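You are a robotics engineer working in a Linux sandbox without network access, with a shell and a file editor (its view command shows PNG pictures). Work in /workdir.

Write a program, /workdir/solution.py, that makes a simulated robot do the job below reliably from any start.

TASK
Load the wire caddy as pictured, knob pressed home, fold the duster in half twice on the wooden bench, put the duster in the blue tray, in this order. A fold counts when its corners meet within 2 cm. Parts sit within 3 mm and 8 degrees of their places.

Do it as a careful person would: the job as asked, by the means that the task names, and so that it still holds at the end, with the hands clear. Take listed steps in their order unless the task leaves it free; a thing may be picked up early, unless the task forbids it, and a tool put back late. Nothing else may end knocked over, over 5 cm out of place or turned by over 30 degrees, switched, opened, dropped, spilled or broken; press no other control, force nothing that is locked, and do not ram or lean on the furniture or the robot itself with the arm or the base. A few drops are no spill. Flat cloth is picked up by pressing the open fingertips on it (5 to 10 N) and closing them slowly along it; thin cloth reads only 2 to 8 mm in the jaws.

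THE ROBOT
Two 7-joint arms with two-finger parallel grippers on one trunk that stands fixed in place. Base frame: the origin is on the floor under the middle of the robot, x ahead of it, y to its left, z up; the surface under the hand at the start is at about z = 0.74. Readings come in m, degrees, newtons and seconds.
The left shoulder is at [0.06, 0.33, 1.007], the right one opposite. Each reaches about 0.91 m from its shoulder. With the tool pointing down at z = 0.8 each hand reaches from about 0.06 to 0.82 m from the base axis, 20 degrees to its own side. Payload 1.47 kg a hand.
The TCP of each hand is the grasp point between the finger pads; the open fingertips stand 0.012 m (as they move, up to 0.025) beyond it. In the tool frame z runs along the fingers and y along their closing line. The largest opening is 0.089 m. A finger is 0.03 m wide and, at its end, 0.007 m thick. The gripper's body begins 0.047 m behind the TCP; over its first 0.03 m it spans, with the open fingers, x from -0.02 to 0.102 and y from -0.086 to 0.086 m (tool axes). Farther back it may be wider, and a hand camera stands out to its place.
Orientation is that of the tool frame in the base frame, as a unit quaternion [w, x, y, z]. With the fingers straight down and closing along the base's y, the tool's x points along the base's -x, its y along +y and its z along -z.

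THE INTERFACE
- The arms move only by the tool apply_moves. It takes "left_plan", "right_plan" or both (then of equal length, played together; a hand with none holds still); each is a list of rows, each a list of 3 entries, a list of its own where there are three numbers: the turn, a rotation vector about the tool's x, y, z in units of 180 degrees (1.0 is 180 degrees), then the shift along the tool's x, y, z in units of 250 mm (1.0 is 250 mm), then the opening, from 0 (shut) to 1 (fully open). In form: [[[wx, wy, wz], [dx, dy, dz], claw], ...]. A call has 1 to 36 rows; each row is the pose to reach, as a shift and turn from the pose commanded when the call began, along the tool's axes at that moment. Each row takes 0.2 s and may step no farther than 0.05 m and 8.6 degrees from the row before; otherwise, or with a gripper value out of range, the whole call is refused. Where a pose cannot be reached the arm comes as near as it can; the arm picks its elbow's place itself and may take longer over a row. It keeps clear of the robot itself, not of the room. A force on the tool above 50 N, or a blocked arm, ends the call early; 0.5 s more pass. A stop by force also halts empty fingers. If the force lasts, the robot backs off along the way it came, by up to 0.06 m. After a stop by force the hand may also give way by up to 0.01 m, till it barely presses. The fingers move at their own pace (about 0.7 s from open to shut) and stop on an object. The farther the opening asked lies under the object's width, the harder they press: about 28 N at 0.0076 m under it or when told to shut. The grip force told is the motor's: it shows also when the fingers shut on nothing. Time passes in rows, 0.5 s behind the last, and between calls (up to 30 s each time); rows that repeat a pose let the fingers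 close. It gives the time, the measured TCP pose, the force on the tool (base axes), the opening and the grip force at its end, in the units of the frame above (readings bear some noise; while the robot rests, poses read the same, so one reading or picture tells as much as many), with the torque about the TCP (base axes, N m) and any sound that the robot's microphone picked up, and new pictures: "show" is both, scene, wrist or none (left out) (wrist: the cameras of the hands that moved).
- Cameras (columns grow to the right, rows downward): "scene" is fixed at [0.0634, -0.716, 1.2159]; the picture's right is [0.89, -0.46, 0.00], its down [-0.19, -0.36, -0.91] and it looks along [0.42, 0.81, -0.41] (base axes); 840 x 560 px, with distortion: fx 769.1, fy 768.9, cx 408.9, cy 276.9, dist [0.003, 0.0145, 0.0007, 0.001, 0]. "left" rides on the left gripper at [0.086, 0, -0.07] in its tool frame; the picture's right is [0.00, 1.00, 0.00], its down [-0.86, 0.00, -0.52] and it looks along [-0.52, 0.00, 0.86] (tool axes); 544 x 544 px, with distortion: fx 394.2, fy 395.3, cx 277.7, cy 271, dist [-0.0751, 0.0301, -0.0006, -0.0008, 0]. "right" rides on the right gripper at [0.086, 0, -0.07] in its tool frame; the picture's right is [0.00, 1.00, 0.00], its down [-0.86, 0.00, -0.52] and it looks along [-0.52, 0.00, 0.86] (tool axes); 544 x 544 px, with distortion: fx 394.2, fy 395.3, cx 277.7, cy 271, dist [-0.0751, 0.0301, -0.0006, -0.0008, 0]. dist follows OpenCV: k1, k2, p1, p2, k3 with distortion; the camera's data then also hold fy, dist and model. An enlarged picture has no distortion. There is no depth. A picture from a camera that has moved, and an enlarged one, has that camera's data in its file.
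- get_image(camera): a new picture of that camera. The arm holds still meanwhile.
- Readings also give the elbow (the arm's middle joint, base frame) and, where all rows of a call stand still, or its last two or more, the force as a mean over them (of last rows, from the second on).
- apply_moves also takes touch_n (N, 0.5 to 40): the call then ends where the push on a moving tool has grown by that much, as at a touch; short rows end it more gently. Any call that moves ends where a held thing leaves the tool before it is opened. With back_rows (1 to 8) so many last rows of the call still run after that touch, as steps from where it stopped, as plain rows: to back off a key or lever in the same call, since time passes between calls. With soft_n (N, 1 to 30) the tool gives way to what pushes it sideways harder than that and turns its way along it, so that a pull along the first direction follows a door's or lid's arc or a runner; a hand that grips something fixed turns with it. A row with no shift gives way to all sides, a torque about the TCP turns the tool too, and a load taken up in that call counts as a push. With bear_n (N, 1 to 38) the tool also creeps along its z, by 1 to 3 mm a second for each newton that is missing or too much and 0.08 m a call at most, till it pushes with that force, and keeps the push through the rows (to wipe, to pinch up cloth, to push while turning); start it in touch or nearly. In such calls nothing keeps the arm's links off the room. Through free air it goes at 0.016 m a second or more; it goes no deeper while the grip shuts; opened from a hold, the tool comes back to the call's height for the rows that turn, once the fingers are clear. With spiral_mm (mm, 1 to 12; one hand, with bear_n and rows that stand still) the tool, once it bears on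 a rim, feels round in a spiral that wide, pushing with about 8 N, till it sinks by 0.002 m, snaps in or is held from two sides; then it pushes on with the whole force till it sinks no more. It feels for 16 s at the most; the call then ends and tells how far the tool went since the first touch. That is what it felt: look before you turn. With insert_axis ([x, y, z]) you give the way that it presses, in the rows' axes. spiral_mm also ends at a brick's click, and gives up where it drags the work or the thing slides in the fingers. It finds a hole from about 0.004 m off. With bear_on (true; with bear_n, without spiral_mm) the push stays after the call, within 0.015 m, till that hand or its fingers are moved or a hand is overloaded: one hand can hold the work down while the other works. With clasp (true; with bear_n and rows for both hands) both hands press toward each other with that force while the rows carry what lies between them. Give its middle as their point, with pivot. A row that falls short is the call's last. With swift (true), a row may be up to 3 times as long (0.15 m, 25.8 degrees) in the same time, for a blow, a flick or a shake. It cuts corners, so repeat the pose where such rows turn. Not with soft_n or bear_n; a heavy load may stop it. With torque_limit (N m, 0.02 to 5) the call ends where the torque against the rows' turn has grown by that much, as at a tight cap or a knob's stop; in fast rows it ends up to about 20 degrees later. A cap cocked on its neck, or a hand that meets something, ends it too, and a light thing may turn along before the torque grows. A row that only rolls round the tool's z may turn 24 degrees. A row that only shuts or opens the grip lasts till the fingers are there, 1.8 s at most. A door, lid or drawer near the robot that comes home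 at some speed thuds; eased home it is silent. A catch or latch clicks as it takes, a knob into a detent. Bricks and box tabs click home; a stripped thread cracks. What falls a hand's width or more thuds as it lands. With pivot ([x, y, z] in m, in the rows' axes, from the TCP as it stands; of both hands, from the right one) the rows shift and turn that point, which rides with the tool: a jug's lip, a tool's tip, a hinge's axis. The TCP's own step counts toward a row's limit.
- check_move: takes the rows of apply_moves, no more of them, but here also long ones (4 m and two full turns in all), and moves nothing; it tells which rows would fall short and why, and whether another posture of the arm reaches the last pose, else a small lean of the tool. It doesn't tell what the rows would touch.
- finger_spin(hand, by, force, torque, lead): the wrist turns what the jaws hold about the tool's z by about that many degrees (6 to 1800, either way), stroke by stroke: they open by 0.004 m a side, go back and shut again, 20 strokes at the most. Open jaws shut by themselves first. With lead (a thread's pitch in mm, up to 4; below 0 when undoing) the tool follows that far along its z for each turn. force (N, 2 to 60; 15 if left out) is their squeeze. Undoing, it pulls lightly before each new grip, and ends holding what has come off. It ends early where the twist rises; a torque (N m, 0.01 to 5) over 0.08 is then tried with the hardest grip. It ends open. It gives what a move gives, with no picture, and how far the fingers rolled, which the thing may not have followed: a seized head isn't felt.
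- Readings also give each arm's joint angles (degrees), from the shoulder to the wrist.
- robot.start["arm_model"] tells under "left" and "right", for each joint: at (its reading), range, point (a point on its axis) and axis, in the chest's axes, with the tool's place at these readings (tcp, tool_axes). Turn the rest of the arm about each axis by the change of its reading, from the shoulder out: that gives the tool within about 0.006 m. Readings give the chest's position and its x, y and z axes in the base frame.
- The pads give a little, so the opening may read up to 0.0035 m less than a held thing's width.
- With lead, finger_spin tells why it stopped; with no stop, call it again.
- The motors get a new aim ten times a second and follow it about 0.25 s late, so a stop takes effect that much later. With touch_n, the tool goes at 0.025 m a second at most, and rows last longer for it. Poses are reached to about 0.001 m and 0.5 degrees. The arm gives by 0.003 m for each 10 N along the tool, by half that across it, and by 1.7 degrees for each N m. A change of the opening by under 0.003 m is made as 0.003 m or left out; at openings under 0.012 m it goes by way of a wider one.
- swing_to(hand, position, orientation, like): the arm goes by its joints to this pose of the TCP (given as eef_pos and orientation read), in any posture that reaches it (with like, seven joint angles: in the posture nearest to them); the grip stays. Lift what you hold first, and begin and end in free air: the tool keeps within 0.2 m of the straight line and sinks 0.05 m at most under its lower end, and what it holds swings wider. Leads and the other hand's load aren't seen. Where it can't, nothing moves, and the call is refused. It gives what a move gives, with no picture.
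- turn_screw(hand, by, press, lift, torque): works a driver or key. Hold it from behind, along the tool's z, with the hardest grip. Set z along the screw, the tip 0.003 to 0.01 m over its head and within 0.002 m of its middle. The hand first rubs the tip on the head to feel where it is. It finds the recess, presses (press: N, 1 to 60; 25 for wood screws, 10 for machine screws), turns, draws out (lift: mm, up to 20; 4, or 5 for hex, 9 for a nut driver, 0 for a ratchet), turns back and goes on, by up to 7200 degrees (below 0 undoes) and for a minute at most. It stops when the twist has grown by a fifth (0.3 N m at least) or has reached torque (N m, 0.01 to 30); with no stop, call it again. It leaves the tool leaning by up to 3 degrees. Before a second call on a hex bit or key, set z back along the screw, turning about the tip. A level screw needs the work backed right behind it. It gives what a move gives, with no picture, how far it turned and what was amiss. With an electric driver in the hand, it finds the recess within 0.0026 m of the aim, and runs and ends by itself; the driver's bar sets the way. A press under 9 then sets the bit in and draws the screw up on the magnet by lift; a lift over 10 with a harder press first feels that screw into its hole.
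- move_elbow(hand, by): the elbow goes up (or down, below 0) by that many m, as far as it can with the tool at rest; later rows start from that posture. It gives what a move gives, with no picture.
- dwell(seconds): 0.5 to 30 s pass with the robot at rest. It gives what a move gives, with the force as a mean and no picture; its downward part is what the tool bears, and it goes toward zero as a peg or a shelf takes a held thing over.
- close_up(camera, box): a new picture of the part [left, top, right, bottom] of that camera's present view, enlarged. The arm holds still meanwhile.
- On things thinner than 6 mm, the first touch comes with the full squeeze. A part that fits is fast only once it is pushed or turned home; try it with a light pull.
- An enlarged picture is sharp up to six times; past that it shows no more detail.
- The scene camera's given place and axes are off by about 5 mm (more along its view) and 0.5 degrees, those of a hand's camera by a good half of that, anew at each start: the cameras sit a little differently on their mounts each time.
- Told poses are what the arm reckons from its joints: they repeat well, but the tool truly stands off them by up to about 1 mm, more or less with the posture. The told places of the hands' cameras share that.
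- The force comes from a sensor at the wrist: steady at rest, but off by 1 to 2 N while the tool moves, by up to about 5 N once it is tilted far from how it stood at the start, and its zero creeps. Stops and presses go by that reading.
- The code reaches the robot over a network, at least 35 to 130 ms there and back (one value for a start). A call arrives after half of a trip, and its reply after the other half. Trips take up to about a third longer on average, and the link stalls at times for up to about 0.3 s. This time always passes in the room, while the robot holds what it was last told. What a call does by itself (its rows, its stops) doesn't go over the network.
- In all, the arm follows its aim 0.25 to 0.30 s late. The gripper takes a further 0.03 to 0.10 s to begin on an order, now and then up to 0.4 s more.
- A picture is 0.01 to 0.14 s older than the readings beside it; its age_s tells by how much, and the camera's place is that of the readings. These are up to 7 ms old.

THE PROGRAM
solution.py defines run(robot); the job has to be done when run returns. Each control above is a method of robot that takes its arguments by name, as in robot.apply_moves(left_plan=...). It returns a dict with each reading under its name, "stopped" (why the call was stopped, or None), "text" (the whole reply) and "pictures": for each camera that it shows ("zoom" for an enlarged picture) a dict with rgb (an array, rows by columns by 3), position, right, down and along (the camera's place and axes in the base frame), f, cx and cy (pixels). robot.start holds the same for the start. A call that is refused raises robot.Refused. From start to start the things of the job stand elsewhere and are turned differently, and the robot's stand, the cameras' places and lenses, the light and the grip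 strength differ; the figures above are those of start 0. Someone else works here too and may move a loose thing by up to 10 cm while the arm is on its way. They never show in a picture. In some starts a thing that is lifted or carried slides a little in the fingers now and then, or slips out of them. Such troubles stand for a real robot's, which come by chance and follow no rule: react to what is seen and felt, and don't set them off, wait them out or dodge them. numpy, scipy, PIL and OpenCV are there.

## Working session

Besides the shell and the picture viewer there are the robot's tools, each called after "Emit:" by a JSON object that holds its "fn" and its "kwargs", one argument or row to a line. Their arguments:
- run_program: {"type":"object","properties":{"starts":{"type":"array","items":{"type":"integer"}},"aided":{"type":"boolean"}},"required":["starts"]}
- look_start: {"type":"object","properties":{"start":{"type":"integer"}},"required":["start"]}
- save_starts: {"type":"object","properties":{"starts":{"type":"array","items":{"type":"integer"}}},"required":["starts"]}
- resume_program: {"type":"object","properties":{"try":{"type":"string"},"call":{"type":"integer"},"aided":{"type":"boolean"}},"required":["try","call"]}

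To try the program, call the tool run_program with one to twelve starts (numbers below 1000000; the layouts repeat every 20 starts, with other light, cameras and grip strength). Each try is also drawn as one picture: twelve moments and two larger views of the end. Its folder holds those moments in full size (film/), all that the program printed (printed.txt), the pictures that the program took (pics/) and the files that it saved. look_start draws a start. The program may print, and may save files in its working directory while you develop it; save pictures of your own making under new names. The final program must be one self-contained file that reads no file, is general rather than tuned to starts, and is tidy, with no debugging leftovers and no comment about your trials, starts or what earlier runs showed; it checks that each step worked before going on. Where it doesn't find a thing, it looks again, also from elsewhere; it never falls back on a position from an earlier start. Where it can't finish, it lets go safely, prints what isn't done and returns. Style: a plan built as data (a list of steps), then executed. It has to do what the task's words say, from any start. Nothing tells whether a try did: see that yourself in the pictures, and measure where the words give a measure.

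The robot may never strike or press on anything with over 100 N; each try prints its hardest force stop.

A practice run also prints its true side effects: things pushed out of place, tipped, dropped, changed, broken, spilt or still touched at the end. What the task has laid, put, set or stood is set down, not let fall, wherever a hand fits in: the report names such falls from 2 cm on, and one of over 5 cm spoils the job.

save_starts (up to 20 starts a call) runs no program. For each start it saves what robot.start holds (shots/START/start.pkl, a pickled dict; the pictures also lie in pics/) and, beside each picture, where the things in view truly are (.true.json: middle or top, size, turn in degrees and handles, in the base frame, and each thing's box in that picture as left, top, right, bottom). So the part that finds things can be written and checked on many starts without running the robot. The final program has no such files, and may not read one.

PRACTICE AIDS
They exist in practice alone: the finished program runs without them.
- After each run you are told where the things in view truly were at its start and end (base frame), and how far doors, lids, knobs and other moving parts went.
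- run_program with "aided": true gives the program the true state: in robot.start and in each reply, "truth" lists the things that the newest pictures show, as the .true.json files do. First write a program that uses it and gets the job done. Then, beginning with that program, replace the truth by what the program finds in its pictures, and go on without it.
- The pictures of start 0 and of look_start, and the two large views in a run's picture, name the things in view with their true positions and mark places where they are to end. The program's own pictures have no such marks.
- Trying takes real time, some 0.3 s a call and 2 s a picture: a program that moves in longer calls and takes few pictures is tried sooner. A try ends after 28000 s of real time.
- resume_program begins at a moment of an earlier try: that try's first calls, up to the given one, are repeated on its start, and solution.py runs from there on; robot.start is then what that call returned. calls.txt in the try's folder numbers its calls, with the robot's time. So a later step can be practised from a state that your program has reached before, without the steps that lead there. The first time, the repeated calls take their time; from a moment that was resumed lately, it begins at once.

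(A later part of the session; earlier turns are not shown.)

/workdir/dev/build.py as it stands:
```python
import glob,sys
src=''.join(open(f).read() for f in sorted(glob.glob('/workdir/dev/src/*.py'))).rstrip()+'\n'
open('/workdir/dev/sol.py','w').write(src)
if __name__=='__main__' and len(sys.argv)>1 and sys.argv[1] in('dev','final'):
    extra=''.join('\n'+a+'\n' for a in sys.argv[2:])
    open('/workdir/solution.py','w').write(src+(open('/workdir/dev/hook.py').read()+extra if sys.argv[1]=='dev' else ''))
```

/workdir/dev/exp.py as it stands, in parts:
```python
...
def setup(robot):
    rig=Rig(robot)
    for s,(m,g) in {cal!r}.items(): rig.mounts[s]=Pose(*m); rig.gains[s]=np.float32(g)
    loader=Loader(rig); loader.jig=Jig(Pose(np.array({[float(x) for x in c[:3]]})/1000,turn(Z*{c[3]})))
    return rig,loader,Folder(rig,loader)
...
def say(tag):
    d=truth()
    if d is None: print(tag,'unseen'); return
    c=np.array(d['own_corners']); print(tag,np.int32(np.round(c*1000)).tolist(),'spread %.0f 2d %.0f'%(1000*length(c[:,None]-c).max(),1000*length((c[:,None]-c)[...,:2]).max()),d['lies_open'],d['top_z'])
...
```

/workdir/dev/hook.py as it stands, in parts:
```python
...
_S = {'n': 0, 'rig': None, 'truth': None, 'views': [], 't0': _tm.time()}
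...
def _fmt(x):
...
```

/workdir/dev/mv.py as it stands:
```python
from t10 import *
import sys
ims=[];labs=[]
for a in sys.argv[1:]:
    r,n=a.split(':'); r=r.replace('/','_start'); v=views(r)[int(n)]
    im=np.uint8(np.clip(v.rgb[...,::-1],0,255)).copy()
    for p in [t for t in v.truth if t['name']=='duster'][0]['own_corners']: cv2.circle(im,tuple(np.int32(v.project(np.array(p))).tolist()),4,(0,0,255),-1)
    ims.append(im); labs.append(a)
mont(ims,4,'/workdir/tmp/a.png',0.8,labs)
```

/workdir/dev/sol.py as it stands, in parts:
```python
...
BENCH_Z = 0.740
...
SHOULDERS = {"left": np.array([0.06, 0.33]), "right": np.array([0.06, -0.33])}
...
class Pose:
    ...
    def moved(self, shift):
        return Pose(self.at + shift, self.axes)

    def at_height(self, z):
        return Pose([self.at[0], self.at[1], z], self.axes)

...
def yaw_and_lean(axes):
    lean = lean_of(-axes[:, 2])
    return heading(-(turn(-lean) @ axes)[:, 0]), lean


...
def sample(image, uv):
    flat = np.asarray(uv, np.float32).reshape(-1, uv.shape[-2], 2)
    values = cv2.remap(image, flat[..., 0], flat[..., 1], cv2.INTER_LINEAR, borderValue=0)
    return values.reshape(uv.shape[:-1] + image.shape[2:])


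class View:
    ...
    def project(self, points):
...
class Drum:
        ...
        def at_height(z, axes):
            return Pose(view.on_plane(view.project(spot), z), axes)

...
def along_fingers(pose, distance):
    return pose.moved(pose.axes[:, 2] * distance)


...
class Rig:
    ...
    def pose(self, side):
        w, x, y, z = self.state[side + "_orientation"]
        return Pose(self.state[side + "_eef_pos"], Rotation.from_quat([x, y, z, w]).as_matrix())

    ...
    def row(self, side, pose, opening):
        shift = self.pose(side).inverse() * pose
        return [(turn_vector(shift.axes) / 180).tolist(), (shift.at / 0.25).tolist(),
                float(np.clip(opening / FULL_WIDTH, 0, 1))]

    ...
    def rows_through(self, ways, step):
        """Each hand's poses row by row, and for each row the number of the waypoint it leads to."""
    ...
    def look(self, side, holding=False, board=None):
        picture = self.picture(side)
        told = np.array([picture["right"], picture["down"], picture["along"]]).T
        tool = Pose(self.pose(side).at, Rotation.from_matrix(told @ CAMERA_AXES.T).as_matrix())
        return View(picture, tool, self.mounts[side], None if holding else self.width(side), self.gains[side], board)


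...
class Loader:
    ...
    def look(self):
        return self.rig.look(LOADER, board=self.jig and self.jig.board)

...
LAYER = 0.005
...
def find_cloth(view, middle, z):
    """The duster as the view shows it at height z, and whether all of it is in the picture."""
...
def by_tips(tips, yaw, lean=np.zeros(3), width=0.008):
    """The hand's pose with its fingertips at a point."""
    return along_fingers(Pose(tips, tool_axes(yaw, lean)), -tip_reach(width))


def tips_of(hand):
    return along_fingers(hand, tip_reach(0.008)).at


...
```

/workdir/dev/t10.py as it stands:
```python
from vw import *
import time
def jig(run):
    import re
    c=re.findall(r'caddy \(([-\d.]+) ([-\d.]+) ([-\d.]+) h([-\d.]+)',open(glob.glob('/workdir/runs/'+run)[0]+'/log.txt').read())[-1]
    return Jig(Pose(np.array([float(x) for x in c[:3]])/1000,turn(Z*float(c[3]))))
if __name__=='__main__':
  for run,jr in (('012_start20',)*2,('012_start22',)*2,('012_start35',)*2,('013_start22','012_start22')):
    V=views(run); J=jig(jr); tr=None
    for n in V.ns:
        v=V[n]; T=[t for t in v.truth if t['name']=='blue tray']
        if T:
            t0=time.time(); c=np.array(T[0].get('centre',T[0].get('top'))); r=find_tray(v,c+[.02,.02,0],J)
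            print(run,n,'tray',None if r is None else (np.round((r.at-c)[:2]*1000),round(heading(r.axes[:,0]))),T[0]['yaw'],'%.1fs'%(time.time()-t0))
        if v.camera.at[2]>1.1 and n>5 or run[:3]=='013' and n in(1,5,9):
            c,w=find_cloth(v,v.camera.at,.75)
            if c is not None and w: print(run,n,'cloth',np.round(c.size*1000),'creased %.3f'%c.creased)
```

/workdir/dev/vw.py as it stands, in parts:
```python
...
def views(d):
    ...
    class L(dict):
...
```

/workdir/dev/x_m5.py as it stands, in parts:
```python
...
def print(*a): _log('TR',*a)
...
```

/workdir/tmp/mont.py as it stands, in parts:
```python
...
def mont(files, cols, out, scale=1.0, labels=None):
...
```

```bash
cd /workdir/dev; cat > rs.py <<'E'
import sys,glob,re,numpy as np,ast
for d in sorted(sum((glob.glob('/workdir/runs/'+p) for p in sys.argv[1].split(',')),[])):
    out=d[-3:]+': '; last=None
    for l in open(d+'/log.txt'):
        m=re.search(r'V(\d+) \w+ TRUE (\[\[.*\]\])',l)
        if m: last=np.array(ast.literal_eval(m[2])); n=m[1]
        if 'VARIANT' in l: out+=l[15:].strip()+' '
        if 'FAILED' in l: out+='<%s> '%re.sub(r"the |duster |Setback|Undone|[(')]",'',l[17:].strip())[:34]
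        for k,t in (('lay_out','L'),('shake_out','S'),('drag','D'),('unfold','U'),('fold_once','F1'),('fold_twice','F2'),('put_in_tray','T')):
            if re.search(' %s .*-> (?!False)'%k,l): out+=t+(n if t in 'LSDU' else '')+' '
        if 'is_block' in l and '0.138 0.27]' in l:
            D=np.linalg.norm((last[:,None]-last)[...,:2],axis=-1)+999*np.eye(4); out+='H%s%.0f '%('' if 'True' in l else '!',D.min(1).max())
        if 'is_block' in l and '0.135 0.137]' in l:
            c=last[np.argsort(last[:,2])][:,:2]; out+='Q%s%.0f(x%d) '%('' if 'True' in l else '!',np.linalg.norm(c[:,None]-c,axis=-1).max(),np.ptp(c[:,0]))
    print(out+'\n')
E
python3 rs.py '037_*'; grep -A40 'layer of the duster' /workdir/runs/037_start241/log.txt | cut -c1-230 | tail -32
```

```text
240: over L9 F1 H8 Q28(x5) <upper half of reaches beyond lower> U22 H!117 <first fold is not even> <does not lie flat> L27 D29 D31 D33 S35 L38 <does not lie flat> L41 L45 F1 H15 Q21(x19) F2 Q21(x19) T Q25(x22) 

241: back L9 L12 F1 H!7 <first fold is not even> <does not lie flat> <right hand does not reach [ 0.4  -> <right hand does not reach [ 0.4  -> <right hand does not reach [ 0.4  -> <right hand does not reach [ 0.4  -> <right hand does not reach [ 0.4  -> <right hand does not reach [ 0.4  -> 

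242: over L9 F1 H8 Q28(x4) <upper half of reaches beyond lower> U21 H!146 <first fold is not even> <does not lie flat> L26 L29 L32 L35 D37 S39 <does not lie flat> L42 L45 F1 H21 Q23(x20) F2 Q23(x20) T Q25(x21) 

243: over L9 F1 H11 Q28(x3) <upper half of reaches beyond lower> U21 H!130 <first fold is not even> <does not lie flat> L26 S28 <is not in fingers> D32 L35 L38 F1 H6 Q13(x6) F2 Q13(x6) T Q14(x5) 

245: over L9 F1 H7 Q27(x5) <upper half of reaches beyond lower> U21 H!154 <first fold is not even> <does not lie flat> L26 L29 L32 L35 L38 L41 <does not lie flat> F1 H19 Q!27(x23) <second fold is not even> U53 H!124 <first fold is not even> <does not lie flat> L58 L61 L64 D66 S68 S70 <does not lie flat> L73 L76 L79 L82 L85 L88 <does not lie flat> L91 L94 L97 L100 L103 L106 <does not lie flat> L109 D111 L114 F1 H17 Q27(x21) F2 Q27(x21) T Q28(x21) 

247: over S8 S10 D12 L15 D17 L20 <does not lie flat> F1 H!19 <first fold is not even> <does not lie flat> L31 L34 L37 F1 H!22 <first fold is not even> <does not lie flat> L48 L51 L54 F1 H11 Q24(x10) <upper half of reaches beyond lower> U66 H!132 <first fold is not even> <does not lie flat> L71 L74 L77 D79 L82 L85 <does not lie flat> F1 H20 Q26(x20) F2 Q26(x20) T Q28(x20) 

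249: back L15 F1 H9 <a layer of has slipped out of fing> <does not lie flat> L43 L48 L55 <is no longer where it was> <is no longer where it was> L79 L84 L92 L99 L106 L113 <does not lie flat> L121 F1 H7 Q16(x6) F2 Q16(x6) T Q17(x9) 

252: back L9 F1 H6 <a layer of has slipped out of fing> <does not lie flat> L21 L24 L27 L30 L33 L36 <does not lie flat> F1 H6 Q14(x3) F2 Q14(x3) T Q15(x5) 

256: over L9 F1 H10 Q24(x4) <upper half of reaches beyond lower> U21 H!39 <first fold is not even> <does not lie flat> S25 S27 L30 L33 F1 H8 Q14(x8) F2 Q14(x8) T Q17(x8) 
```

```bash
cd /workdir/dev; grep -n 'FAILED' /workdir/runs/037_start241/log.txt | head -3; awk '/STEP duster folded twice/{f=1} f' /workdir/runs/037_start241/log.txt | cut -c1-250 | head -36
```

```text
119: 137.0 !! FAILED Undone('the first fold is not even')
127: 138.4 !! FAILED Undone('the duster does not lie flat')
140: 141.7 !! FAILED Setback('the right hand does not reach [ 0.4  -0.11  0.83]')
 130.6 === STEP duster folded twice real 385
 134.2    mv r <330.2 -470.7 1019.6 y170 l0.4,0.1> F[0.8, -0.3, 0.6] w35.9 J12,-40,-30  
 135.7    mv l <318.7 109.0 783.2 y-89 l0.1,-21.7> F[0.0, -0.3, 0.2] w88.4 J-26,-59,96   left hand out of reach, approached as fa:row 1 (row 1: the arm would meet the robot's body; short by 0.039 m and 0.0 degrees)
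 135.7      OFF left <362.1 15.9 1096.2 y-180 l0.0,-21.2> [-26.4 -59.5 96.2 159.2 84.8 37.8 87.8] 
 135.7   V19 left TRUE [[290, 148, 744], [296, -119, 744], [291, -117, 749], [287, 142, 749]] 0.52 0.759
 137.0    mv l <318.7 109.0 783.2 y-89 l0.1,-21.7> F[0.3, -0.6, 0.5] w88.4 J-26,-59,96   left hand out of reach, approached as fa:row 1 (row 1: the arm would meet the robot's body; short by 0.039 m and 0.0 degrees)
 137.0      OFF left <301.8 18.7 1096.2 y-180 l0.0,-21.2> [-26.4 -59.5 96.2 159.2 84.8 37.8 87.8] 
 137.0   V20 left TRUE [[290, 148, 744], [296, -119, 744], [291, -117, 749], [287, 142, 749]] 0.52 0.759
 137.0 see 2 -> Cloth (357.2 18.9 0.0 h0.6 l0.0,0.0) size [138. 269.] sides [135.  39. 254. 179.] area 0.0264 cr 0.000
 137.0 is_block Cloth (357.2 18.9 0.0 h0.6 l0.0,0.0) size [138. 269.] sides [135.  39. 254. 179.] area 0.0264 cr 0.000 [0.138 0.27] -> False
 137.0 !! fold_twice SETBACK the first fold is not even
 137.0 !! FAILED Undone('the first fold is not even')
 137.0 === STEP duster folded once real 405
 138.4    mv l <318.7 109.0 783.2 y-89 l0.1,-21.7> F[0.3, -0.4, 0.1] w88.4 J-26,-59,96   left hand out of reach, approached as fa:row 1 (row 1: the arm would meet the robot's body; short by 0.039 m and 0.0 degrees)
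 138.4      OFF left <301.5 18.9 1096.2 y-180 l0.0,-21.2> [-26.4 -59.5 96.2 159.2 84.8 37.8 87.8] 
 138.4   V21 left TRUE [[290, 148, 744], [296, -119, 744], [291, -117, 749], [287, 142, 749]] 0.52 0.759
 138.4 see -> Cloth (360.9 9.2 0.0 h0.6 l0.0,0.0) size [145. 283.] sides [143.  38. 268. 188.] area 0.0292 cr 0.001
 138.4 is_block Cloth (360.9 9.2 0.0 h0.6 l0.0,0.0) size [145. 283.] sides [143.  38. 268. 188.] area 0.0292 cr 0.001 [0.269 0.269] -> False
 138.4 !! fold_once SETBACK the duster does not lie flat
 138.4 !! FAILED Undone('the duster does not lie flat')
 138.4 === STEP duster spread flat real 409
 139.7    mv l <318.7 109.0 783.2 y-89 l0.1,-21.7> F[0.1, -0.6, 0.3] w88.4 J-26,-59,96   left hand out of reach, approached as fa:row 1 (row 1: the arm would meet the robot's body; short by 0.039 m and 0.0 degrees)
 139.7      OFF left <305.2 9.2 1096.2 y-180 l0.0,-21.2> [-26.4 -59.5 96.2 159.2 84.8 37.8 87.8] 
 139.7   V22 left TRUE [[290, 148, 744], [296, -119, 744], [291, -117, 749], [287, 142, 749]] 0.52 0.759
 139.7 see -> Cloth (360.8 9.5 0.0 h0.6 l0.0,0.0) size [145. 283.] sides [142.  39. 268. 188.] area 0.0292 cr 0.001
 139.7 is_block Cloth (360.8 9.5 0.0 h0.6 l0.0,0.0) size [145. 283.] sides [142.  39. 268. 188.] area 0.0292 cr 0.001 [0.269 0.269] -> False
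 139.7 corner_grip right -> [<400.8 -110.4 770.9 y96 l-0.4,4.0> [-0.9944, -0.1055, 0.0] 0.024]
 139.7 corner_grip left -> [<396.2 129.0 770.9 y-104 l1.0,3.9> [-0.9687, 0.2481, -0.0] 0.024]
 141.7    mv r <330.4 -470.2 1019.6 y170 l0.2,0.1> F[0.1, -0.1, -0.1] w40.0 J12,-40,-30 l <318.7 109.0 783.2 y-89 l0.1,-21.7> F[0.1, -0.6, 0.2] w39.6 J-26,-59,96   left hand out of reach, approached as fa:row 1 (row 1: the arm would meet the robot's 
 141.7      OFF right <400.8 -110.4 830.9 y96 l-0.4,4.0> [12.4 -40.9 -30.1 138.2 -19.3 79.4 2.2] 
 141.7      OFF left <396.2 129.0 830.9 y-104 l1.0,3.9> [-26.4 -59.5 96.2 159.2 84.8 37.8 87.8] 
 141.7 !! come_down SETBACK the right hand does not reach [ 0.4  -0.11  0.83]
 141.7 !! FAILED Setback('the right hand does not reach [ 0.4  -0.11  0.83]')
 141.7 === STEP duster spread flat real 417
 143.2    mv l <318.7 109.0 783.2 y-89 l0.1,-21.7> F[0.1, -0.6, 0.5] w88.8 J-26,-59,96   left hand out of reach, approached as fa:row 1 (row 1: the arm would meet the robot's body; short by 0.039 m and 0.0 degrees)
 143.2      OFF left <305.1 9.5 1096.2 y-180 l0.0,-21.2> [-26.4 -59.5 96.2 159.2 84.8 37.8 87.8] 
```

```bash
cd /workdir/dev; for s in 240 242 245 247; do echo == $s; grep -B8 -A16 'STEP duster folded once' /workdir/runs/037_start$s/log.txt | grep -E 'TRUE|see |edge_shift' | tail -7 | cut -c1-170;  grep -A4 'STEP duster folded twice' /workdir/runs/037_start$s/log.txt | grep -E 'TRUE|see ' | tail -2 | cut -c1-170; done
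```

```text
== 240
 153.7   V27 left TRUE [[269, 262, 744], [289, 79, 755], [278, 195, 754], [271, 242, 749]] 0.35 0.797
 418.8   V47 left TRUE [[554, 247, 752], [291, 253, 746], [289, -14, 743], [554, -15, 753]] 1 0.753
 418.8 see -> Cloth (422.5 119.9 0.0 h-0.6 l0.0,0.0) size [275. 274.] sides [272. 271. 266. 273.] area 0.0730 cr 0.000
 418.8   V50 left TRUE [[554, 247, 752], [291, 253, 746], [289, -14, 743], [554, -15, 753]] 1 0.753
 418.8 see -> Cloth (423.1 120.1 0.0 h-0.3 l0.0,0.0) size [274. 274.] sides [271. 271. 266. 273.] area 0.0731 cr 0.000
 424.4   V51 left TRUE [[554, 247, 752], [291, 253, 746], [289, -14, 743], [554, -15, 753]] 1 0.753
 424.4   V52 right TRUE [[554, 247, 752], [291, 253, 746], [289, -14, 743], [554, -15, 753]] 1 0.753
 127.2 see 2 -> Cloth (353.6 34.1 0.0 h2.7 l0.0,0.0) size [140. 150.] sides [139. 137. 144. 148.] area 0.0200 cr 0.000
 456.2   V55 left TRUE [[307, 245, 749], [296, 254, 746], [293, -13, 743], [308, -14, 749]] 0.53 0.763
== 242
 156.7   V26 left TRUE [[378, 262, 743], [370, 65, 757], [373, 211, 757], [381, 262, 749]] 0.36 0.789
 453.4   V46 left TRUE [[653, 236, 747], [395, 231, 757], [388, -32, 743], [653, -23, 753]] 1 0.757
 453.4 see -> Cloth (520.2 103.9 0.0 h0.3 l0.0,0.0) size [275. 273.] sides [270. 271. 263. 272.] area 0.0725 cr 0.000
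 453.4   V47 left TRUE [[653, 236, 747], [395, 231, 757], [388, -32, 743], [653, -23, 753]] 1 0.757
 453.4 see -> Cloth (520.2 103.9 0.0 h0.0 l0.0,0.0) size [274. 274.] sides [271. 271. 263. 272.] area 0.0726 cr 0.000
 459.7   V48 left TRUE [[653, 236, 747], [395, 231, 757], [388, -32, 743], [653, -23, 753]] 1 0.757
 459.7   V49 right TRUE [[653, 236, 747], [395, 231, 757], [388, -32, 743], [653, -23, 753]] 1 0.757
 129.2 see 2 -> Cloth (451.4 28.8 0.0 h1.7 l0.0,0.0) size [141. 150.] sides [139. 139. 141. 148.] area 0.0199 cr 0.000
 489.7   V52 left TRUE [[409, 235, 751], [398, 233, 756], [391, -31, 743], [409, -21, 749]] 0.53 0.763
== 245
 464.3   V58 left TRUE [[404, 20, 768], [403, 19, 762], [386, -104, 762], [383, 30, 774]] 0.29 0.808
1221.6   V115 left TRUE [[390, 102, 743], [657, 99, 747], [654, -162, 751], [391, -166, 743]] 1 0.751
1221.6 see -> Cloth (523.7 -32.9 0.0 h0.0 l0.0,0.0) size [275. 272.] sides [271. 270. 266. 272.] area 0.0728 cr 0.000
1221.6   V116 left TRUE [[390, 102, 743], [657, 99, 747], [654, -162, 751], [391, -166, 743]] 1 0.751
1221.6 see -> Cloth (523.5 -32.7 0.0 h-0.3 l0.0,0.0) size [275. 274.] sides [270. 269. 265. 272.] area 0.0727 cr 0.000
1226.7   V117 left TRUE [[390, 102, 743], [657, 99, 747], [654, -162, 751], [391, -166, 743]] 1 0.751
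1226.7   V118 right TRUE [[390, 102, 743], [657, 99, 747], [654, -162, 751], [391, -166, 743]] 1 0.751
 437.8   V53 left TRUE [[410, -163, 755], [406, -155, 751], [388, -165, 743], [387, -148, 767]] 0.27 0.777
1260.9   V121 left TRUE [[395, 101, 743], [410, 96, 750], [413, -163, 752], [396, -167, 743]] 0.53 0.762
== 247
 573.5   V71 left TRUE [[406, 65, 743], [433, 194, 764], [425, 246, 749], [422, 261, 746]] 0.39 0.78
 787.1   V86 left TRUE [[684, -22, 743], [420, -35, 743], [411, 234, 744], [679, 233, 745]] 0.99 0.751
 787.1 see -> Cloth (549.3 105.5 0.0 h1.5 l0.0,0.0) size [274. 273.] sides [272. 269. 262. 272.] area 0.0719 cr 0.000
 787.1   V87 left TRUE [[684, -22, 743], [420, -35, 743], [411, 234, 744], [679, 233, 745]] 0.99 0.751
 787.1 see -> Cloth (549.8 105.3 0.0 h1.3 l0.0,0.0) size [274. 273.] sides [271. 270. 262. 272.] area 0.0719 cr 0.000
 792.7   V88 left TRUE [[684, -22, 743], [420, -35, 743], [411, 234, 744], [679, 233, 745]] 0.99 0.751
 792.7   V89 right TRUE [[684, -22, 743], [420, -35, 743], [411, 234, 744], [679, 233, 745]] 0.99 0.751
 548.2 see 2 -> Cloth (490.8 28.0 0.0 h-0.7 l0.0,0.0) size [140. 150.] sides [139. 137. 145. 148.] area 0.0200 cr 0.000
 823.8   V92 left TRUE [[431, -26, 759], [422, -35, 743], [413, 234, 744], [430, 224, 752]] 0.52 0.763
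```

```bash
cd /workdir/dev; grep -B14 'STEP duster folded twice' /workdir/runs/037_start241/log.txt | cut -c1-330; cat > f5.py <<'E'
import sys,glob,re,numpy as np,ast
# per first fold: face up, orientation, shortfall
for d in sorted(sum((glob.glob('/workdir/runs/'+p) for p in sys.argv[1].split(',')),[])):
    try: L=open(d+'/log.txt').read().split('\n')
    except: continue
    T=lambda l: np.array(ast.literal_eval(re.search(r'TRUE (\[\[.*\]\])',l)[1]),float)
    k=0
    for b in [i for i,l in enumerate(L) if 'fold_once ->' in l]:
      try:
        a=max(i for i,l in enumerate(L[:b]) if 'STEP duster folded once' in l)
        F=T(next(l for l in L[a:b] if 'TRUE' in l)); H=T(next(l for l in L[b:] if 'TRUE' in l)); M=T([l for l in L[a:b] if 'TRUE' in l][-1])
        see=next(l for l in L[b:] if ' see ' in l); h=np.radians(float(re.search(r' h(-?[\d.]+)',see)[1])); u=np.array([np.cos(h),np.sin(h),0]); v=np.array([-np.sin(h),np.cos(h),0])
        o=np.argsort(F@u); n=sorted(o[:2],key=lambda k:-F[k]@v); f=sorted(o[2:],key=lambda k:-F[k]@v)
        face=np.sign(np.cross(F[1]-F[0],F[2]-F[1])[2]); k+=1
        w=re.findall(r' w([\d.]+)',next(l for l in L[a:b] if 'bear_n' in l))
        print(d[-12:].replace('_start','/'),'#%d'%k,'L%d'%sum('lay_out' in l for l in L[:a]),'face %+d far %d%d'%(face,*f),'z',np.int32(F[f+n,2]-740),'w',*w,'mid z',np.int32(M[f,2]-740),'dx',np.int32(np.round((H[f]-H[n])@u)),'dy',np.int32(np.round((H[f]-H[n])@v)),'B moved',np.int32(np.round((H[n]-F[n])@u)),re.search(r'sides \[(.*?)\]',see)[1].replace('.',''),'es',*[l.split()[-1] for l in L[a:b] if 'edge_shift' in l])
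      except (StopIteration,AttributeError): pass
E
python3 f5.py '037_*,036_start22[37],030_start14[57]'
```

```text
 122.4    mv l <345.6 110.6 831.8 y-89 l0.2,-15.4> F[0.2, -0.6, 0.5] w4.8 J-24,-34,75 r <347.6 -86.5 832.1 y90 l0.3,-15.0> F[0.7, -0.3, -0.2] w5.9 J36,-9,5  
 122.4      OFF left <347.4 110.1 835.5 y-89 l0.1,-15.6> [-24.7 -34.9 75.6 157.1 46.7 30.3 101.2] 
 122.4      OFF right <350.2 -85.2 835.5 y90 l0.2,-15.6> [36.6 -9.2 5.9 155.8 -22.7 23.6 152.4] 
 122.4   V17 left TRUE [[291, 148, 750], [297, -117, 750], [361, -114, 816], [345, 129, 831]] 0.52 0.831
 122.4 edge_shift [0.282, 0.1088, 0.0] -0.0055
 122.4   V18 right TRUE [[291, 148, 750], [297, -117, 750], [361, -114, 816], [345, 129, 831]] 0.52 0.831
 122.4 edge_shift [0.2851, -0.0858, 0.0] -0.005
 127.0    mv l <319.8 109.7 780.3 y-89 l0.2,-21.8> F[0.1, -0.6, 1.7] w4.4 J-27,-59,97 r <323.8 -85.0 780.6 y90 l-0.1,-22.0> F[0.6, -0.6, 1.3] w5.9 J-35,-19,92  
 129.6    fg l <319.7 109.8 780.1 y-89 l0.1,-21.7> F[0.3, -0.8, 0.4] w35.5 J-27,-59,97 r <323.5 -85.6 779.5 y90 l-0.1,-22.0> F[0.5, -0.4, -0.2] w35.9 J-36,-19,93  
 130.6    mv l <318.6 109.4 783.4 y-89 l0.1,-21.7> F[0.1, -0.8, -0.1] w35.5 J-26,-59,96 r <317.8 -85.8 790.5 y90 l-0.0,-21.9> F[0.5, -0.4, -0.3] w35.9 J-25,-20,83   left hand out of reach, approached as fa:row 1 (row 1: the arm would meet the robot's body; short by 0.009 m and 0.0 degrees)
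 130.6      OFF left <301.2 109.7 900.0 y-89 l0.1,-21.7> [-26.3 -59.5 96.1 159.3 84.8 37.8 87.8] 
 130.6      OFF right <304.8 -85.5 900.0 y90 l-0.1,-22.0> [-25.6 -20.3 83.9 164 10.8 6.9 139.2] 
 130.6 fold_over {'left': 0.004, 'right': 0.0} -> None
 130.6 fold_once -> None
 130.6 === STEP duster folded twice real 385
030/145 #1 L5 face -1 far 23 z [7 3 3 5] w 7.6 6.7 mid z [81 72] dx [5 2] dy [-1  7] B moved [1 3] 134 137 275 270 es -0.0035 -0.005
030/147 #1 L1 face +1 far 32 z [10  7 11  6] w 5.6 5.9 mid z [90 73] dx [ 0 -5] dy [-2  6] B moved [2 3] 137 138 272 270 es -0.0035 -0.003
036/223 #1 L1 face +1 far 32 z [ 8  7 10 10] w 6.8 6.1 mid z [79 77] dx [-9  1] dy [-17  -3] B moved [-4  3] 137 133 273 273 es 0.001 0
036/227 #1 L2 face -1 far 23 z [10  3  3  3] w 7.6 6.8 mid z [78 68] dx [ 3 18] dy [-15  -1] B moved [4 3] 136 135 277 276 es -0.0025 -0.00025
037/240 #1 L1 face +1 far 32 z [ 9  7  8 11] w 6.8 4.4 mid z [82 76] dx [-3 -2] dy [-7  2] B moved [-1 -1] 137 136 270 267 es 0.0005 0.0005
037/240 #2 L5 face +1 far 03 z [12 13  6  3] w 7.7 7.7 mid z [78 83] dx [11 15] dy [-9 -1] B moved [5 4] 136 139 275 272 es -0.0035 -0.004
037/241 #1 L2 face +1 far 32 z [ 8  7 10 10] w 4.8 5.9 mid z [91 76] dx [-3 -5] dy [-6  2] B moved [4 3] 135  39 254 179 es -0.0055 -0.005
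037/242 #1 L1 face +1 far 32 z [ 8  8 10 10] w 6.5 5.9 mid z [80 75] dx [-2 -5] dy [-8  4] B moved [-2  3] 138 137 273 267 es -0.003 -0.003
037/242 #2 L7 face +1 far 03 z [ 7 13 17  3] w 6.8 7.1 mid z [78 80] dx [11 18] dy [ 2 10] B moved [3 3] 139 140 275 269 es -0.0045 -0.004
037/243 #1 L1 face +1 far 32 z [10  8  9 10] w 6.5 6.5 mid z [80 77] dx [2 2] dy [-11  -3] B moved [0 0] 135 134 271 271 es 0.00075 0.001
037/243 #2 L4 face +1 far 10 z [10  4  3 10] w 7.2 6.8 mid z [75 67] dx [0 3] dy [-6  3] B moved [7 6] 134 134 272 268 es -0.002 -0.003
037/245 #1 L1 face +1 far 32 z [ 9  7 10  9] w 4.4 4.4 mid z [78 72] dx [ 0 -5] dy [-7  2] B moved [1 2] 135 135 270 267 es 0.001 0.00325
037/245 #2 L7 face -1 far 01 z [5 3 3 3] w 6.4 4.8 mid z [81 79] dx [19 17] dy [-4  9] B moved [4 4] 142 138 276 268 es -0.0035 -0.00025
037/245 #3 L24 face -1 far 12 z [ 7 11  3  3] w 6.0 6.8 mid z [82 77] dx [15 17] dy [-5  4] B moved [5 5] 137 139 276 267 es -0.0015 -0.002
037/247 #1 L2 face +1 far 21 z [ 6 13  7  8] w 6.5 4.8 mid z [78 83] dx [19 19] dy [-3  4] B moved [4 2] 141 142 275 267 es -0.0005 0.0005
037/247 #2 L5 face +1 far 21 z [ 7 12  9  6] w 4.1 3.2 mid z [80 82] dx [16 22] dy [-7  4] B moved [4 3] 139 143 275 268 es -0.00125 -0.0015
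037/247 #3 L8 face +1 far 21 z [ 4  9  4 10] w 5.3 6.5 mid z [79 82] dx [3 9] dy [-11   1] B moved [5 4] 132 133 273 271 es -0.002 -0.0005
037/247 #4 L13 face -1 far 30 z [5 3 4 3] w 3.2 6.0 mid z [81 74] dx [17  9] dy [-10   9] B moved [2 2] 138 135 277 268 es 0.0005 0.0015
037/249 #1 L1 face +1 far 32 z [7 6 9 8] w 6.5 4.3 mid z [82 75] dx [-2 -4] dy [-9  4] B moved [ 0 -1] 137 137 268 265 es 0.00275 0.0025
037/249 #2 L11 face -1 far 01 z [9 3 3 4] w 7.7 6.5 mid z [81 71] dx [7 4] dy [-2  6] B moved [4 3] 134 131 273 269 es -0.00225 -0.002
037/252 #1 L1 face +1 far 32 z [ 7  7  9 10] w 6.3 4.3 mid z [85 74] dx [-2 -4] dy [-5  4] B moved [-1  2] 137 136 269 265 es 0 -0.0005
037/252 #2 L7 face -1 far 01 z [3 3 5 3] w 4.3 7.3 mid z [69 66] dx [-1  5] dy [-2  3] B moved [4 3] 137 132 273 267 es -0.002 -0.0005
037/256 #1 L1 face +1 far 32 z [ 8  6  6 10] w 6.4 5.6 mid z [82 75] dx [-3 -3] dy [-10   1] B moved [ 0 -1] 138 137 271 268 es 0.001 0.002
037/256 #2 L3 face -1 far 01 z [7 4 4 4] w 6.8 3.2 mid z [81 92] dx [6 3] dy [-5  4] B moved [5 2] 135 135 274 268 es -0.003 -0.001
```

```bash
cd /workdir/dev; python3 mv.py 037/240:13 037/240:14 037/240:53 037/240:54 037/240:15 037/240:55 037/242:52 037/247:92
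```

```text
(no output)
```

View /workdir/tmp/a.png

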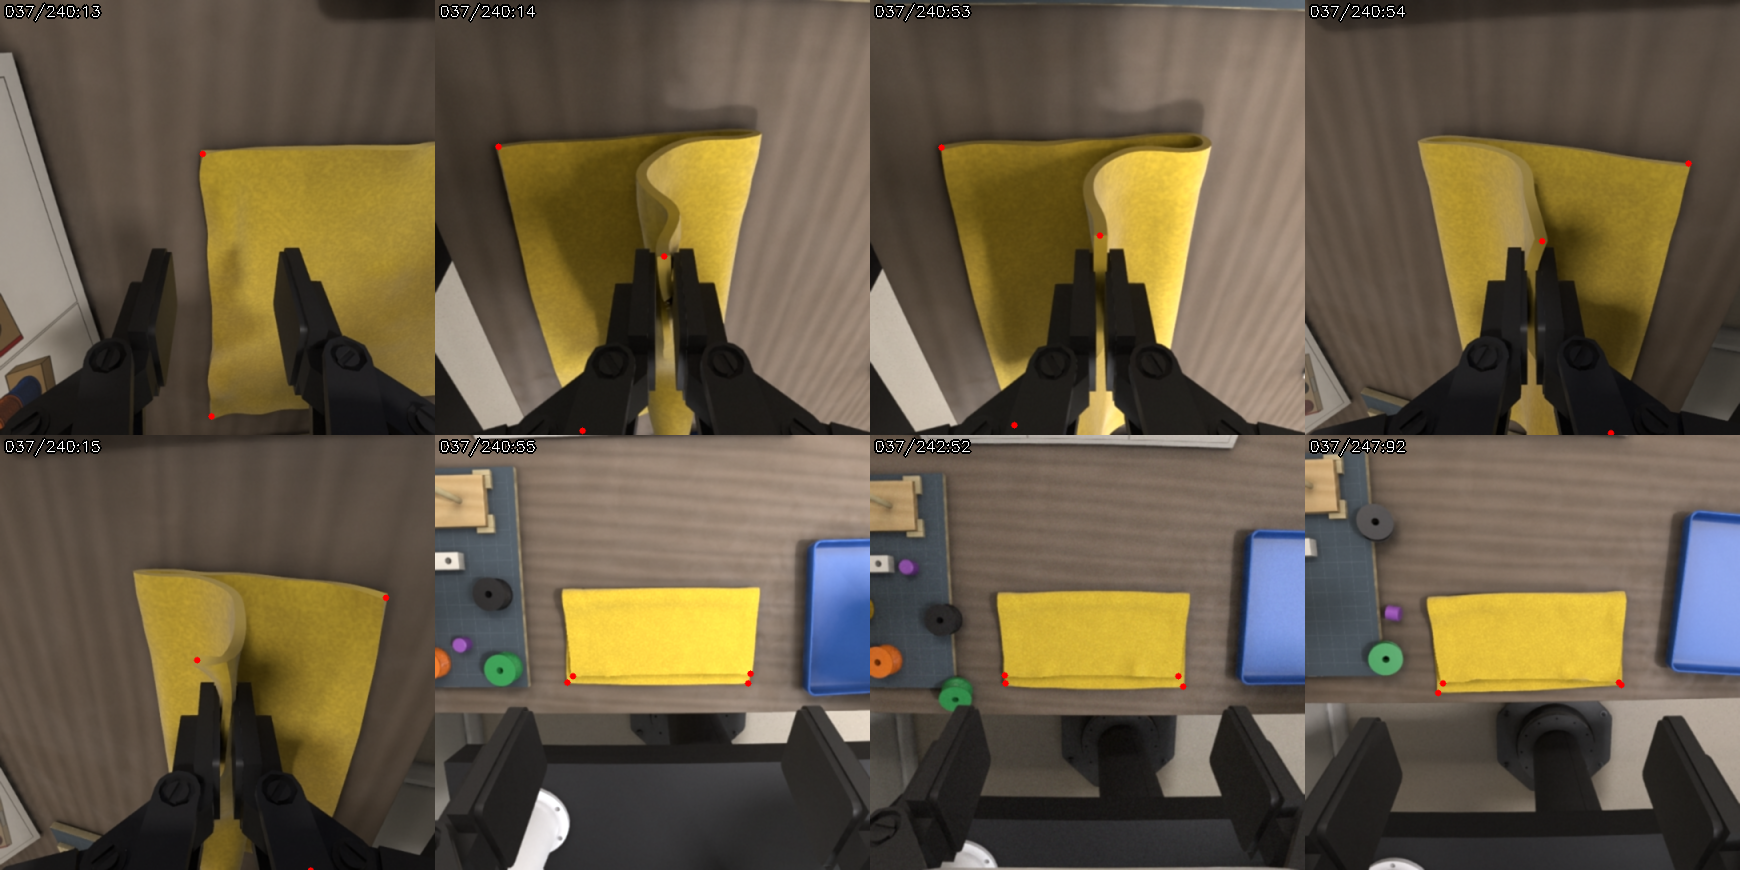

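```bash
cd /workdir/dev; grep -n -E ' 1(27|29|30)\.[0-9] s' /workdir/runs/037_start241/calls.txt; cat > x_e1.py <<'E'
def run(robot):
    rig,loader,f=setup(robot); _S['cloth']=1
    for s in SHOULDERS: rig.opening[s]=0.036
    def chk(tag,side,*way):
        track=rig.rows_through({side:way},0.02)[0][side]
        print(tag,robot.check_move(**{side+'_plan':[rig.row(side,p,0.036) for p in track[:36]]})['text'][:330].replace('\n',' '))
    side='left'; here=rig.pose(side); yaw,lean=yaw_and_lean(here.axes); print(_fmt(here),rig.state['left_joint angles'])
    up=lambda p:p.at_height(0.9)
    chk('along',side,along_fingers(here,-0.05))
    chk('up',side,up(here))
    st=by_tips(tips_of(here)+Z*0.03,yaw); chk('straight',side,st,up(st))
    st=by_tips(tips_of(here)+Z*0.03,yaw,lean/2); chk('half',side,st,up(st))
    st=here.moved([0.03,0,0.03]); chk('out',side,st,up(st))
    r=robot.move_elbow(hand=side,by=0.1); rig.state=r; print(r['text'][:200],r['left_joint angles'],r['left_elbow'])
    chk('along',side,along_fingers(here,-0.05),up(along_fingers(here,-0.05)))
    rig.look(side); say('end')
E
python3 exp.py '037_start241*' x_e1.py; for d in /workdir/runs/0{21,25,30,31,36,37}_start*; do grep -B4 'fold_once ->' $d/log.txt | grep ' fg l' | head -1 | grep -oE '<[0-9.]+ [-0-9.]+|J[-0-9,]+' | tr '\n' ' '; echo ${d: -12}; done | grep '^<3[0-3]'
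```

```text
53:53 127.0 s apply_moves
54:54 129.6 s apply_moves
55:55 130.6 s apply_moves
<315.0 204.7 J1,-17,28 <316.5 10.5 J114,15,-56 021_start100
<317.3 111.6 J-27,-17,78 <316.8 -84.1 J-33,-12,80 021_start101
<320.6 215.5 J0,-17,35 <317.4 18.8 J111,16,-52 021_start106
<317.2 205.4 J0,-17,32 <316.7 8.3 J113,15,-55 025_start120
<315.4 107.6 J-27,-19,84 <317.8 -89.1 J-32,-12,79 025_start121
<319.6 211.9 J0,-17,38 <316.2 16.5 J127,25,-63 025_start126
<315.1 46.0 J-41,-19,100 <317.5 -154.6 J-17,-15,51 025_start136
<320.4 211.8 J0,-17,29 <317.1 17.8 J112,17,-53 030_start140
<319.8 114.9 J-26,-17,75 <320.0 -81.9 J-35,-11,82 030_start141
<321.7 215.0 J0,-17,36 <316.6 22.0 J111,16,-51 030_start146
<318.2 156.7 J-17,-15,51 <320.5 -37.3 J-43,-23,106 030_start150
<320.1 161.2 J-17,-15,48 <319.3 -35.8 J-42,-25,107 030_start170
<317.6 208.1 J0,-17,28 <317.7 16.9 J109,15,-51 031_start180
<317.2 110.4 J-27,-19,84 <318.0 -82.6 J-33,-16,85 031_start181
<319.5 207.4 J0,-17,31 <324.7 14.4 J105,15,-49 031_start186
<319.9 159.5 J-17,-15,50 <322.2 -37.7 J-44,-22,106 031_start190
<317.9 48.1 J-37,-30,105 <317.7 -145.4 J-19,-15,56 031_start196
<319.1 205.6 J0,-17,30 <323.0 14.4 J109,16,-52 031_start200
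<319.6 112.4 J-28,-17,78 <322.0 -80.7 J-38,-12,84 031_start201
<322.1 215.0 J0,-17,29 <316.5 24.2 J110,17,-51 031_start206
<315.6 155.7 J-17,-16,51 <316.9 -39.4 J-41,-25,105 031_start210
<318.7 45.7 J-44,-18,102 <319.2 -146.0 J-19,-14,54 031_start216
<317.7 201.8 J-1,-17,32 <318.9 11.3 J110,15,-53 036_start220
<316.7 107.0 J-28,-18,85 <315.8 -81.3 J-34,-13,82 036_start221
<318.9 206.1 J-1,-17,32 <319.4 16.7 J111,16,-52 036_start226
<319.5 154.9 J-18,-15,52 <322.0 -39.3 J-43,-23,105 036_start230
<309.3 39.5 J-45,-14,100 <316.4 -151.8 J-17,-14,50 036_start236
<319.0 211.8 J0,-17,31 <318.6 19.7 J110,16,-52 037_start240
<313.8 46.8 J-41,-18,100 <315.3 -145.4 J-16,-14,52 037_start256
```

Emit:
{"fn": "resume_program", "kwargs": {
  "try": "037_start241",
  "call": 55,
  "aided": true
}}

```text
start 241: the program ran to its end; ended at 132 s after 8 calls; force stops 0; side effects: dust cloth is still touched; picture: runs/038_start241/film.png
truly, at the start (base frame, m): wire reel middle [0.408, 0.429, 0.763], turned -90.0 degrees; wire reel middle [0.449, 0.491, 0.759], turned -2.0 degrees; wire reel middle [0.279, 0.463, 0.759], turned -16.0 degrees; wire reel middle [0.408, 0.345, 0.763], turned -90.0 degrees; wire reel middle [0.373, 0.247, 0.763], turned 178.0 degrees; wire reel middle [0.299, 0.364, 0.763], turned 95.0 degrees; top bar middle [0.469, 0.367, 0.758], turned -90.0 degrees; knob middle [0.365, 0.489, 0.75], turned 2.0 degrees; duster middle [0.46, 0.051, 0.758], its own corners [[0.4, 0.065, 0.743], [0.442, -0.017, 0.743], [0.553, -0.031, 0.743], [0.481, 0.2, 0.746]], 44% lying open; wooden bench top [0.645, 0.065, 0.74], turned -90.0 degrees; blue tray top [0.398, -0.299, 0.744], turned -88.0 degrees; wire caddy leaflet middle [0.707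, 0.031, 0.873], turned -90.0 degrees; red plug middle [0.519, 0.526, 0.746], turned -1.0 degrees; wire caddy board middle [0.44, 0.345, 0.748], turned -90.0 degrees; red plug middle [0.561, 0.526, 0.746], turned -179.0 degrees; red lead middle [0.54, 0.608, 0.743]
truly, at the end (base frame, m): wire reel middle [0.279, 0.463, 0.759], turned -16.0 degrees; wire reel middle [0.299, 0.364, 0.763], turned 95.0 degrees; duster middle [0.354, 0.015, 0.748], its own corners [[0.291, 0.148, 0.75], [0.297, -0.117, 0.75], [0.303, -0.113, 0.778], [0.3, 0.138, 0.779]], 52% lying open; blue tray top [0.398, -0.299, 0.744], turned -88.0 degrees; blue tray middle [0.398, -0.299, 0.752], turned -88.0 degrees; wire caddy board middle [0.44, 0.345, 0.748], turned -90.0 degrees; wire caddy middle [0.545, 0.345, 0.793], turned -90.0 degrees; wire caddy leaflet middle [0.707, 0.031, 0.873], turned -90.0 degrees
<318.3 109.3 783.2 y-89 l0.1,-21.7> [-26.3, -59.5, 96.1, 159.3, 84.8, 37.8, 87.8]
along left hand would fall short: row 1, 2, 3 (row 1: the arm would meet the robot's body; short by 0.017 m and 0.0 degrees; another posture of the arm reaches the last pose)
up left hand would fall short: row 1, 2, 3, 4, 5, 6 (row 1: the arm would meet the robot's body; short by 0.019 m and 0.0 degrees; another posture of the arm reaches the last pose)
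straight every row is in reach
half every row is in reach
out every row is in reach
time_s: 132.1
left_eef_pos: [0.3181, 0.1091, 0.7831]
left_orientation: [0.133, 0.69, 0.699, 0.133]
left_ft_force: [0.2, -0.7, -0.1]
left_torque: [0.1, 0.01, 0.03]
left_gripper_width: 0.0355
left_grip_ [-26.3, -59.5, 96.2, 159.3, 84.8, 37.8, 87.8] [-0.1459, 0.17, 1.1511]
along left hand would fall short: row 1, 2, 3, 4, 5, 6, 7 (row 1: the arm would meet the robot's body; short by 0.017 m and 0.0 degrees; another posture of the arm reaches the last pose)
end [[291, 148, 750], [297, -117, 750], [303, -113, 778], [300, 138, 779]] spread 265 2d 265 0.52 0.781
```

```bash
cd /workdir/dev; sed -n 1,140p src/20_view.py; cat vw.py
```

```text
# ---------------------------------------------------------------- pictures

BENCH_CHROMA = np.array([0.28, 0.0])


def chroma_of(rgb):
    """Warmth and greenness of each pixel; shade changes neither."""
    r, g, b = np.moveaxis(np.log(rgb + 2.0), -1, 0)
    return np.stack([r - b, g - (r + b) / 2], -1)


def white_balance(rgb):
    """Channel gains that give the bench, the commonest brownish thing in view, its usual colour."""
    pixels = cv2.blur(rgb.astype(np.float32), (5, 5))[::4, ::4].reshape(-1, 3)
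    pixels = pixels[(pixels[:, 1] > 50) & (pixels[:, 1] < 150)]
    chroma, centre = chroma_of(pixels), BENCH_CHROMA
    near = np.ones(len(pixels), bool)
    for radius in (0.25, 0.2, 0.12, 0.08, 0.06):
        closer = length(chroma - centre) < radius
        if closer.sum() > 50:
            near, centre = closer, np.median(chroma[closer], 0)
    warm, green = BENCH_CHROMA - centre
    gain = np.exp([warm / 2, green, -warm / 2])
    return (gain * 88 / np.median(pixels[near, 1] * gain[1])).astype(np.float32)


def sample(image, uv):
    flat = np.asarray(uv, np.float32).reshape(-1, uv.shape[-2], 2)
    values = cv2.remap(image, flat[..., 0], flat[..., 1], cv2.INTER_LINEAR, borderValue=0)
    return values.reshape(uv.shape[:-1] + image.shape[2:])


class View:
    """A hand camera's picture, with the camera's place and the fingers masked out."""

    def __init__(self, picture, tool, mount, width, gain, board=None):
        self.tool, self.camera, self.board = tool, tool * mount, board
        self.focal = np.array([picture["f"], picture["fy"]])
        self.centre = np.array([picture["cx"], picture["cy"]])
        self.distortion = np.array(picture["dist"], float)
        self.rgb = cv2.GaussianBlur(picture["rgb"].astype(np.float32) * gain, (0, 0), 0.7)
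        smooth = cv2.GaussianBlur(self.rgb, (0, 0), 1.0)
        self.hue, self.saturation, self.value = cv2.split(cv2.cvtColor(smooth, cv2.COLOR_RGB2HSV))
        self.warmth, self.greenness = np.moveaxis(chroma_of(smooth), -1, 0)
        relative = np.log(smooth + 15)
        across, down = (cv2.Sobel(relative, cv2.CV_32F, *order) / 8 for order in ((1, 0), (0, 1)))
        self.grain = np.dstack([(across ** 2 - down ** 2).sum(2), (2 * across * down).sum(2)])
        self.free = np.zeros(self.hue.shape, np.float32)
        self.free[4:-4, 4:-4] = 1
        if width is not None:
            for low, high in finger_boxes(width):
                self.hide(tool.out(box_corners(np.subtract(low, 0.0008), np.add(high, 0.0008))))

    def hide(self, points):
        cv2.fillConvexPoly(self.free, cv2.convexHull(np.int32(self.project(points))), 0)

    def project(self, points):
        local = self.camera.into(points)
        xy = np.clip(local[..., :2] / np.maximum(local[..., 2:], 1e-3), -1.5, 1.5)
        x, y, r = xy[..., 0], xy[..., 1], (xy ** 2).sum(-1)
        k1, k2, p1, p2, k3 = self.distortion
        radial = 1 + r * (k1 + r * (k2 + r * k3))
        return self.centre + self.focal * np.stack([x * radial + 2 * p1 * x * y + p2 * (r + 2 * x * x),
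                                                    y * radial + 2 * p2 * x * y + p1 * (r + 2 * y * y)], -1)

    def on_plane(self, uv, z):
        """Where the rays through these pixels meet the level plane at height z."""
        flat = ((np.asarray(uv, float) - self.centre) / self.focal).reshape(-1, 1, 2)
        xy = cv2.undistortPoints(flat, np.eye(3), self.distortion).reshape(np.shape(uv))
        rays = np.concatenate([xy, np.ones_like(xy[..., :1])], -1) @ self.camera.axes.T
        return self.camera.at + rays * (z - self.camera.at[2]) / np.minimum(rays[..., 2:], -1e-3)

    def sees(self, points):
        """Which points are in the picture, and behind neither the fingers nor the board's edge."""
        seen = sample(self.free, self.project(points)) > 0.5
        if self.board is None:
            return seen
        eye, points = self.board.into(self.camera.at), self.board.into(points)
        crossing = eye + (points - eye) * eye[2] / (eye[2] - points[:, 2:])
        return seen & ((points[:, 2] > -0.002) | np.any(abs(crossing[:, :2]) > BOARD_HALF, 1))

    def coloured(self, hue, spread, saturation, value=25):
        return ((abs(wrap(self.hue - hue)) < spread) & (self.saturation > saturation) & (self.value > value))


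class Map:
    """A square piece of a level plane as one view shows it; rows run along x, columns along y."""

    def __init__(self, view, middle, half, z, cell):
        self.cell, self.z = cell, z
        self.origin = np.array(middle[:2]) - half
        steps = np.arange(0, 2 * half, cell)
        self.points = np.stack(np.broadcast_arrays(self.origin[0] + steps[:, None], self.origin[1] + steps, z), -1)
        self.uv = view.project(self.points)
        self.seen = sample(view.free, self.uv) > 0.5

    def of(self, image):
        return sample(image.astype(np.float32), self.uv) * self.seen

    def disc(self, radius):
        size = 2 * int(round(radius / self.cell)) + 1
        return cv2.getStructuringElement(cv2.MORPH_ELLIPSE, (size, size))

    def patches(self, mask, thinnest=0.0, gaps=0.0):
        """The outlines of the mask's connected patches, as xy points, the largest first."""
        mask = cv2.morphologyEx(np.uint8(mask), cv2.MORPH_CLOSE, self.disc(gaps / 2))
        mask = cv2.morphologyEx(mask, cv2.MORPH_OPEN, self.disc(thinnest / 2))
        found = cv2.findContours(mask, cv2.RETR_EXTERNAL, cv2.CHAIN_APPROX_NONE)[0]
        return [self.origin + outline[:, 0, ::-1] * self.cell
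                for outline in sorted(found, key=cv2.contourArea, reverse=True) if len(outline) > 8]


def area_of(outline):
    return cv2.contourArea(np.float32(outline))


def rectangle_of(outline):
    """Middle, heading of the long side, and (long, short) size of the smallest rectangle round xy points."""
    middle, size, angle = cv2.minAreaRect(np.float32(outline * 1000))
    return np.array(middle) / 1000, angle + 90 * (size[1] > size[0]), np.array(sorted(size)[::-1]) / 1000


# ---------------------------------------------------------------- fitting known shapes to edges
# A shape is a function of the eye's place in the shape's own frame. It gives the edges that
# show from there, as an array of (point, direction) pairs.

def line_edge(start, end, count):
    start, end = np.array(start, float), np.array(end, float)
    return np.stack([np.linspace(start, end, count), np.tile(unit(end - start), (count, 1))], 1)


def ring_edge(centre, radius, count):
    angles = np.arange(count) * 2 * np.pi / count
    spokes = np.stack([np.cos(angles), np.sin(angles), 0 * angles], 1)
    return np.stack([centre + radius * spokes, np.cross(Z, spokes)], 1)


def hole_edge(centre, radius):
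    return ring_edge(centre, radius, 14) * [[1], [-1]]

from data import *
import os
def views(d):
    d=glob.glob('/workdir/runs/'+d)[0]
    M=pickle.load(open(d+'/views.pkl','rb'))
    fs=sorted((f for f in glob.glob(d+'/pics/*.png') if not os.path.basename(f).startswith('000')),key=lambda f:int(os.path.basename(f).split('_')[0]))
    off=len(fs)-M[-1]['n']
    class L(dict):
        def __missing__(s,n):
            m=[m for m in M if m['n']==n][0]
            v=View(dict(m['pic'],rgb=cv2.imread(fs[n-1+off])[:,:,::-1]),Pose(*m['tool']),Pose(*m['mount']),m['width'],m['gain']); v.truth=m['truth']; v.n=n; v.meta=m; s[n]=v; return v
    l=L(); l.ns=[m['n'] for m in M]; return l
if __name__=='__main__':
    V=views(sys.argv[1]); ns=[int(x) for x in sys.argv[3:]] or V.ns; sc=float(sys.argv[2])
    mont([show(V[n]) for n in ns],int(1800/(544*sc)),'/workdir/tmp/a.png',sc,ns)
```

```bash
cd /workdir/dev; cat > g1.py <<'E'
from t10 import *
import sys,re,ast
cases=[]
for d in sorted(sum((glob.glob('/workdir/runs/'+p) for p in sys.argv[1].split(',')),[])):
    try: L=open(d+'/log.txt').read().split('\n')
    except: continue
    for b in [i for i,l in enumerate(L) if 'fold_once ->' in l]:
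        try: l=next(l for l in L[b:] if 'TRUE' in l)
        except StopIteration: continue
        H=np.array(ast.literal_eval(re.search(r'TRUE (\[\[.*\]\])',l)[1]),float)/1000; n=int(re.search(r' V(\d+)',l)[1])
        a=max(i for i,l in enumerate(L[:b]) if 'STEP duster folded once' in l)
        F=np.array(ast.literal_eval(re.search(r'TRUE (\[\[.*\]\])',next(l for l in L[a:b] if 'TRUE' in l))[1]),float)
        o=np.argsort(F[:,0]); nn=sorted(o[:2],key=lambda k:-F[k,1]); f=sorted(o[2:],key=lambda k:-F[k,1])
        v=views(d.split('/')[-1])[n]; c=find_cloth(v,H.mean(0)+[.06,0,0],BENCH_Z+2*LAYER)[0]
        if c.size[0]>0.16 or v.camera.at[2]<1: continue
        cases.append((d[-12:].replace('_start','/')+':%d'%n,v,c,(H[f]-H[nn])@c.frame.axes[:,0]*1000))
if __name__=='__main__':
    cases.sort(key=lambda c:-c[3].max()); ims=[];labs=[]
    for name,v,c,dx in cases[:10]+cases[10::3][:14]:
        P=c.frame.out(np.stack(np.broadcast_arrays(np.arange(-0.02,-0.085,-0.0005)[:,None],np.arange(0.145,-0.145,-0.0005),0.75),-1))
        ims.append(np.uint8(np.clip(sample(v.rgb,v.project(P))[...,::-1],0,255))); labs.append(name+' %s'%np.int32(np.round(dx)))
    mont(ims,3,'/workdir/tmp/a.png',1.0,labs)
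E
python3 g1.py '037_*,036_*,030_*'
```

```text
(no output)
```

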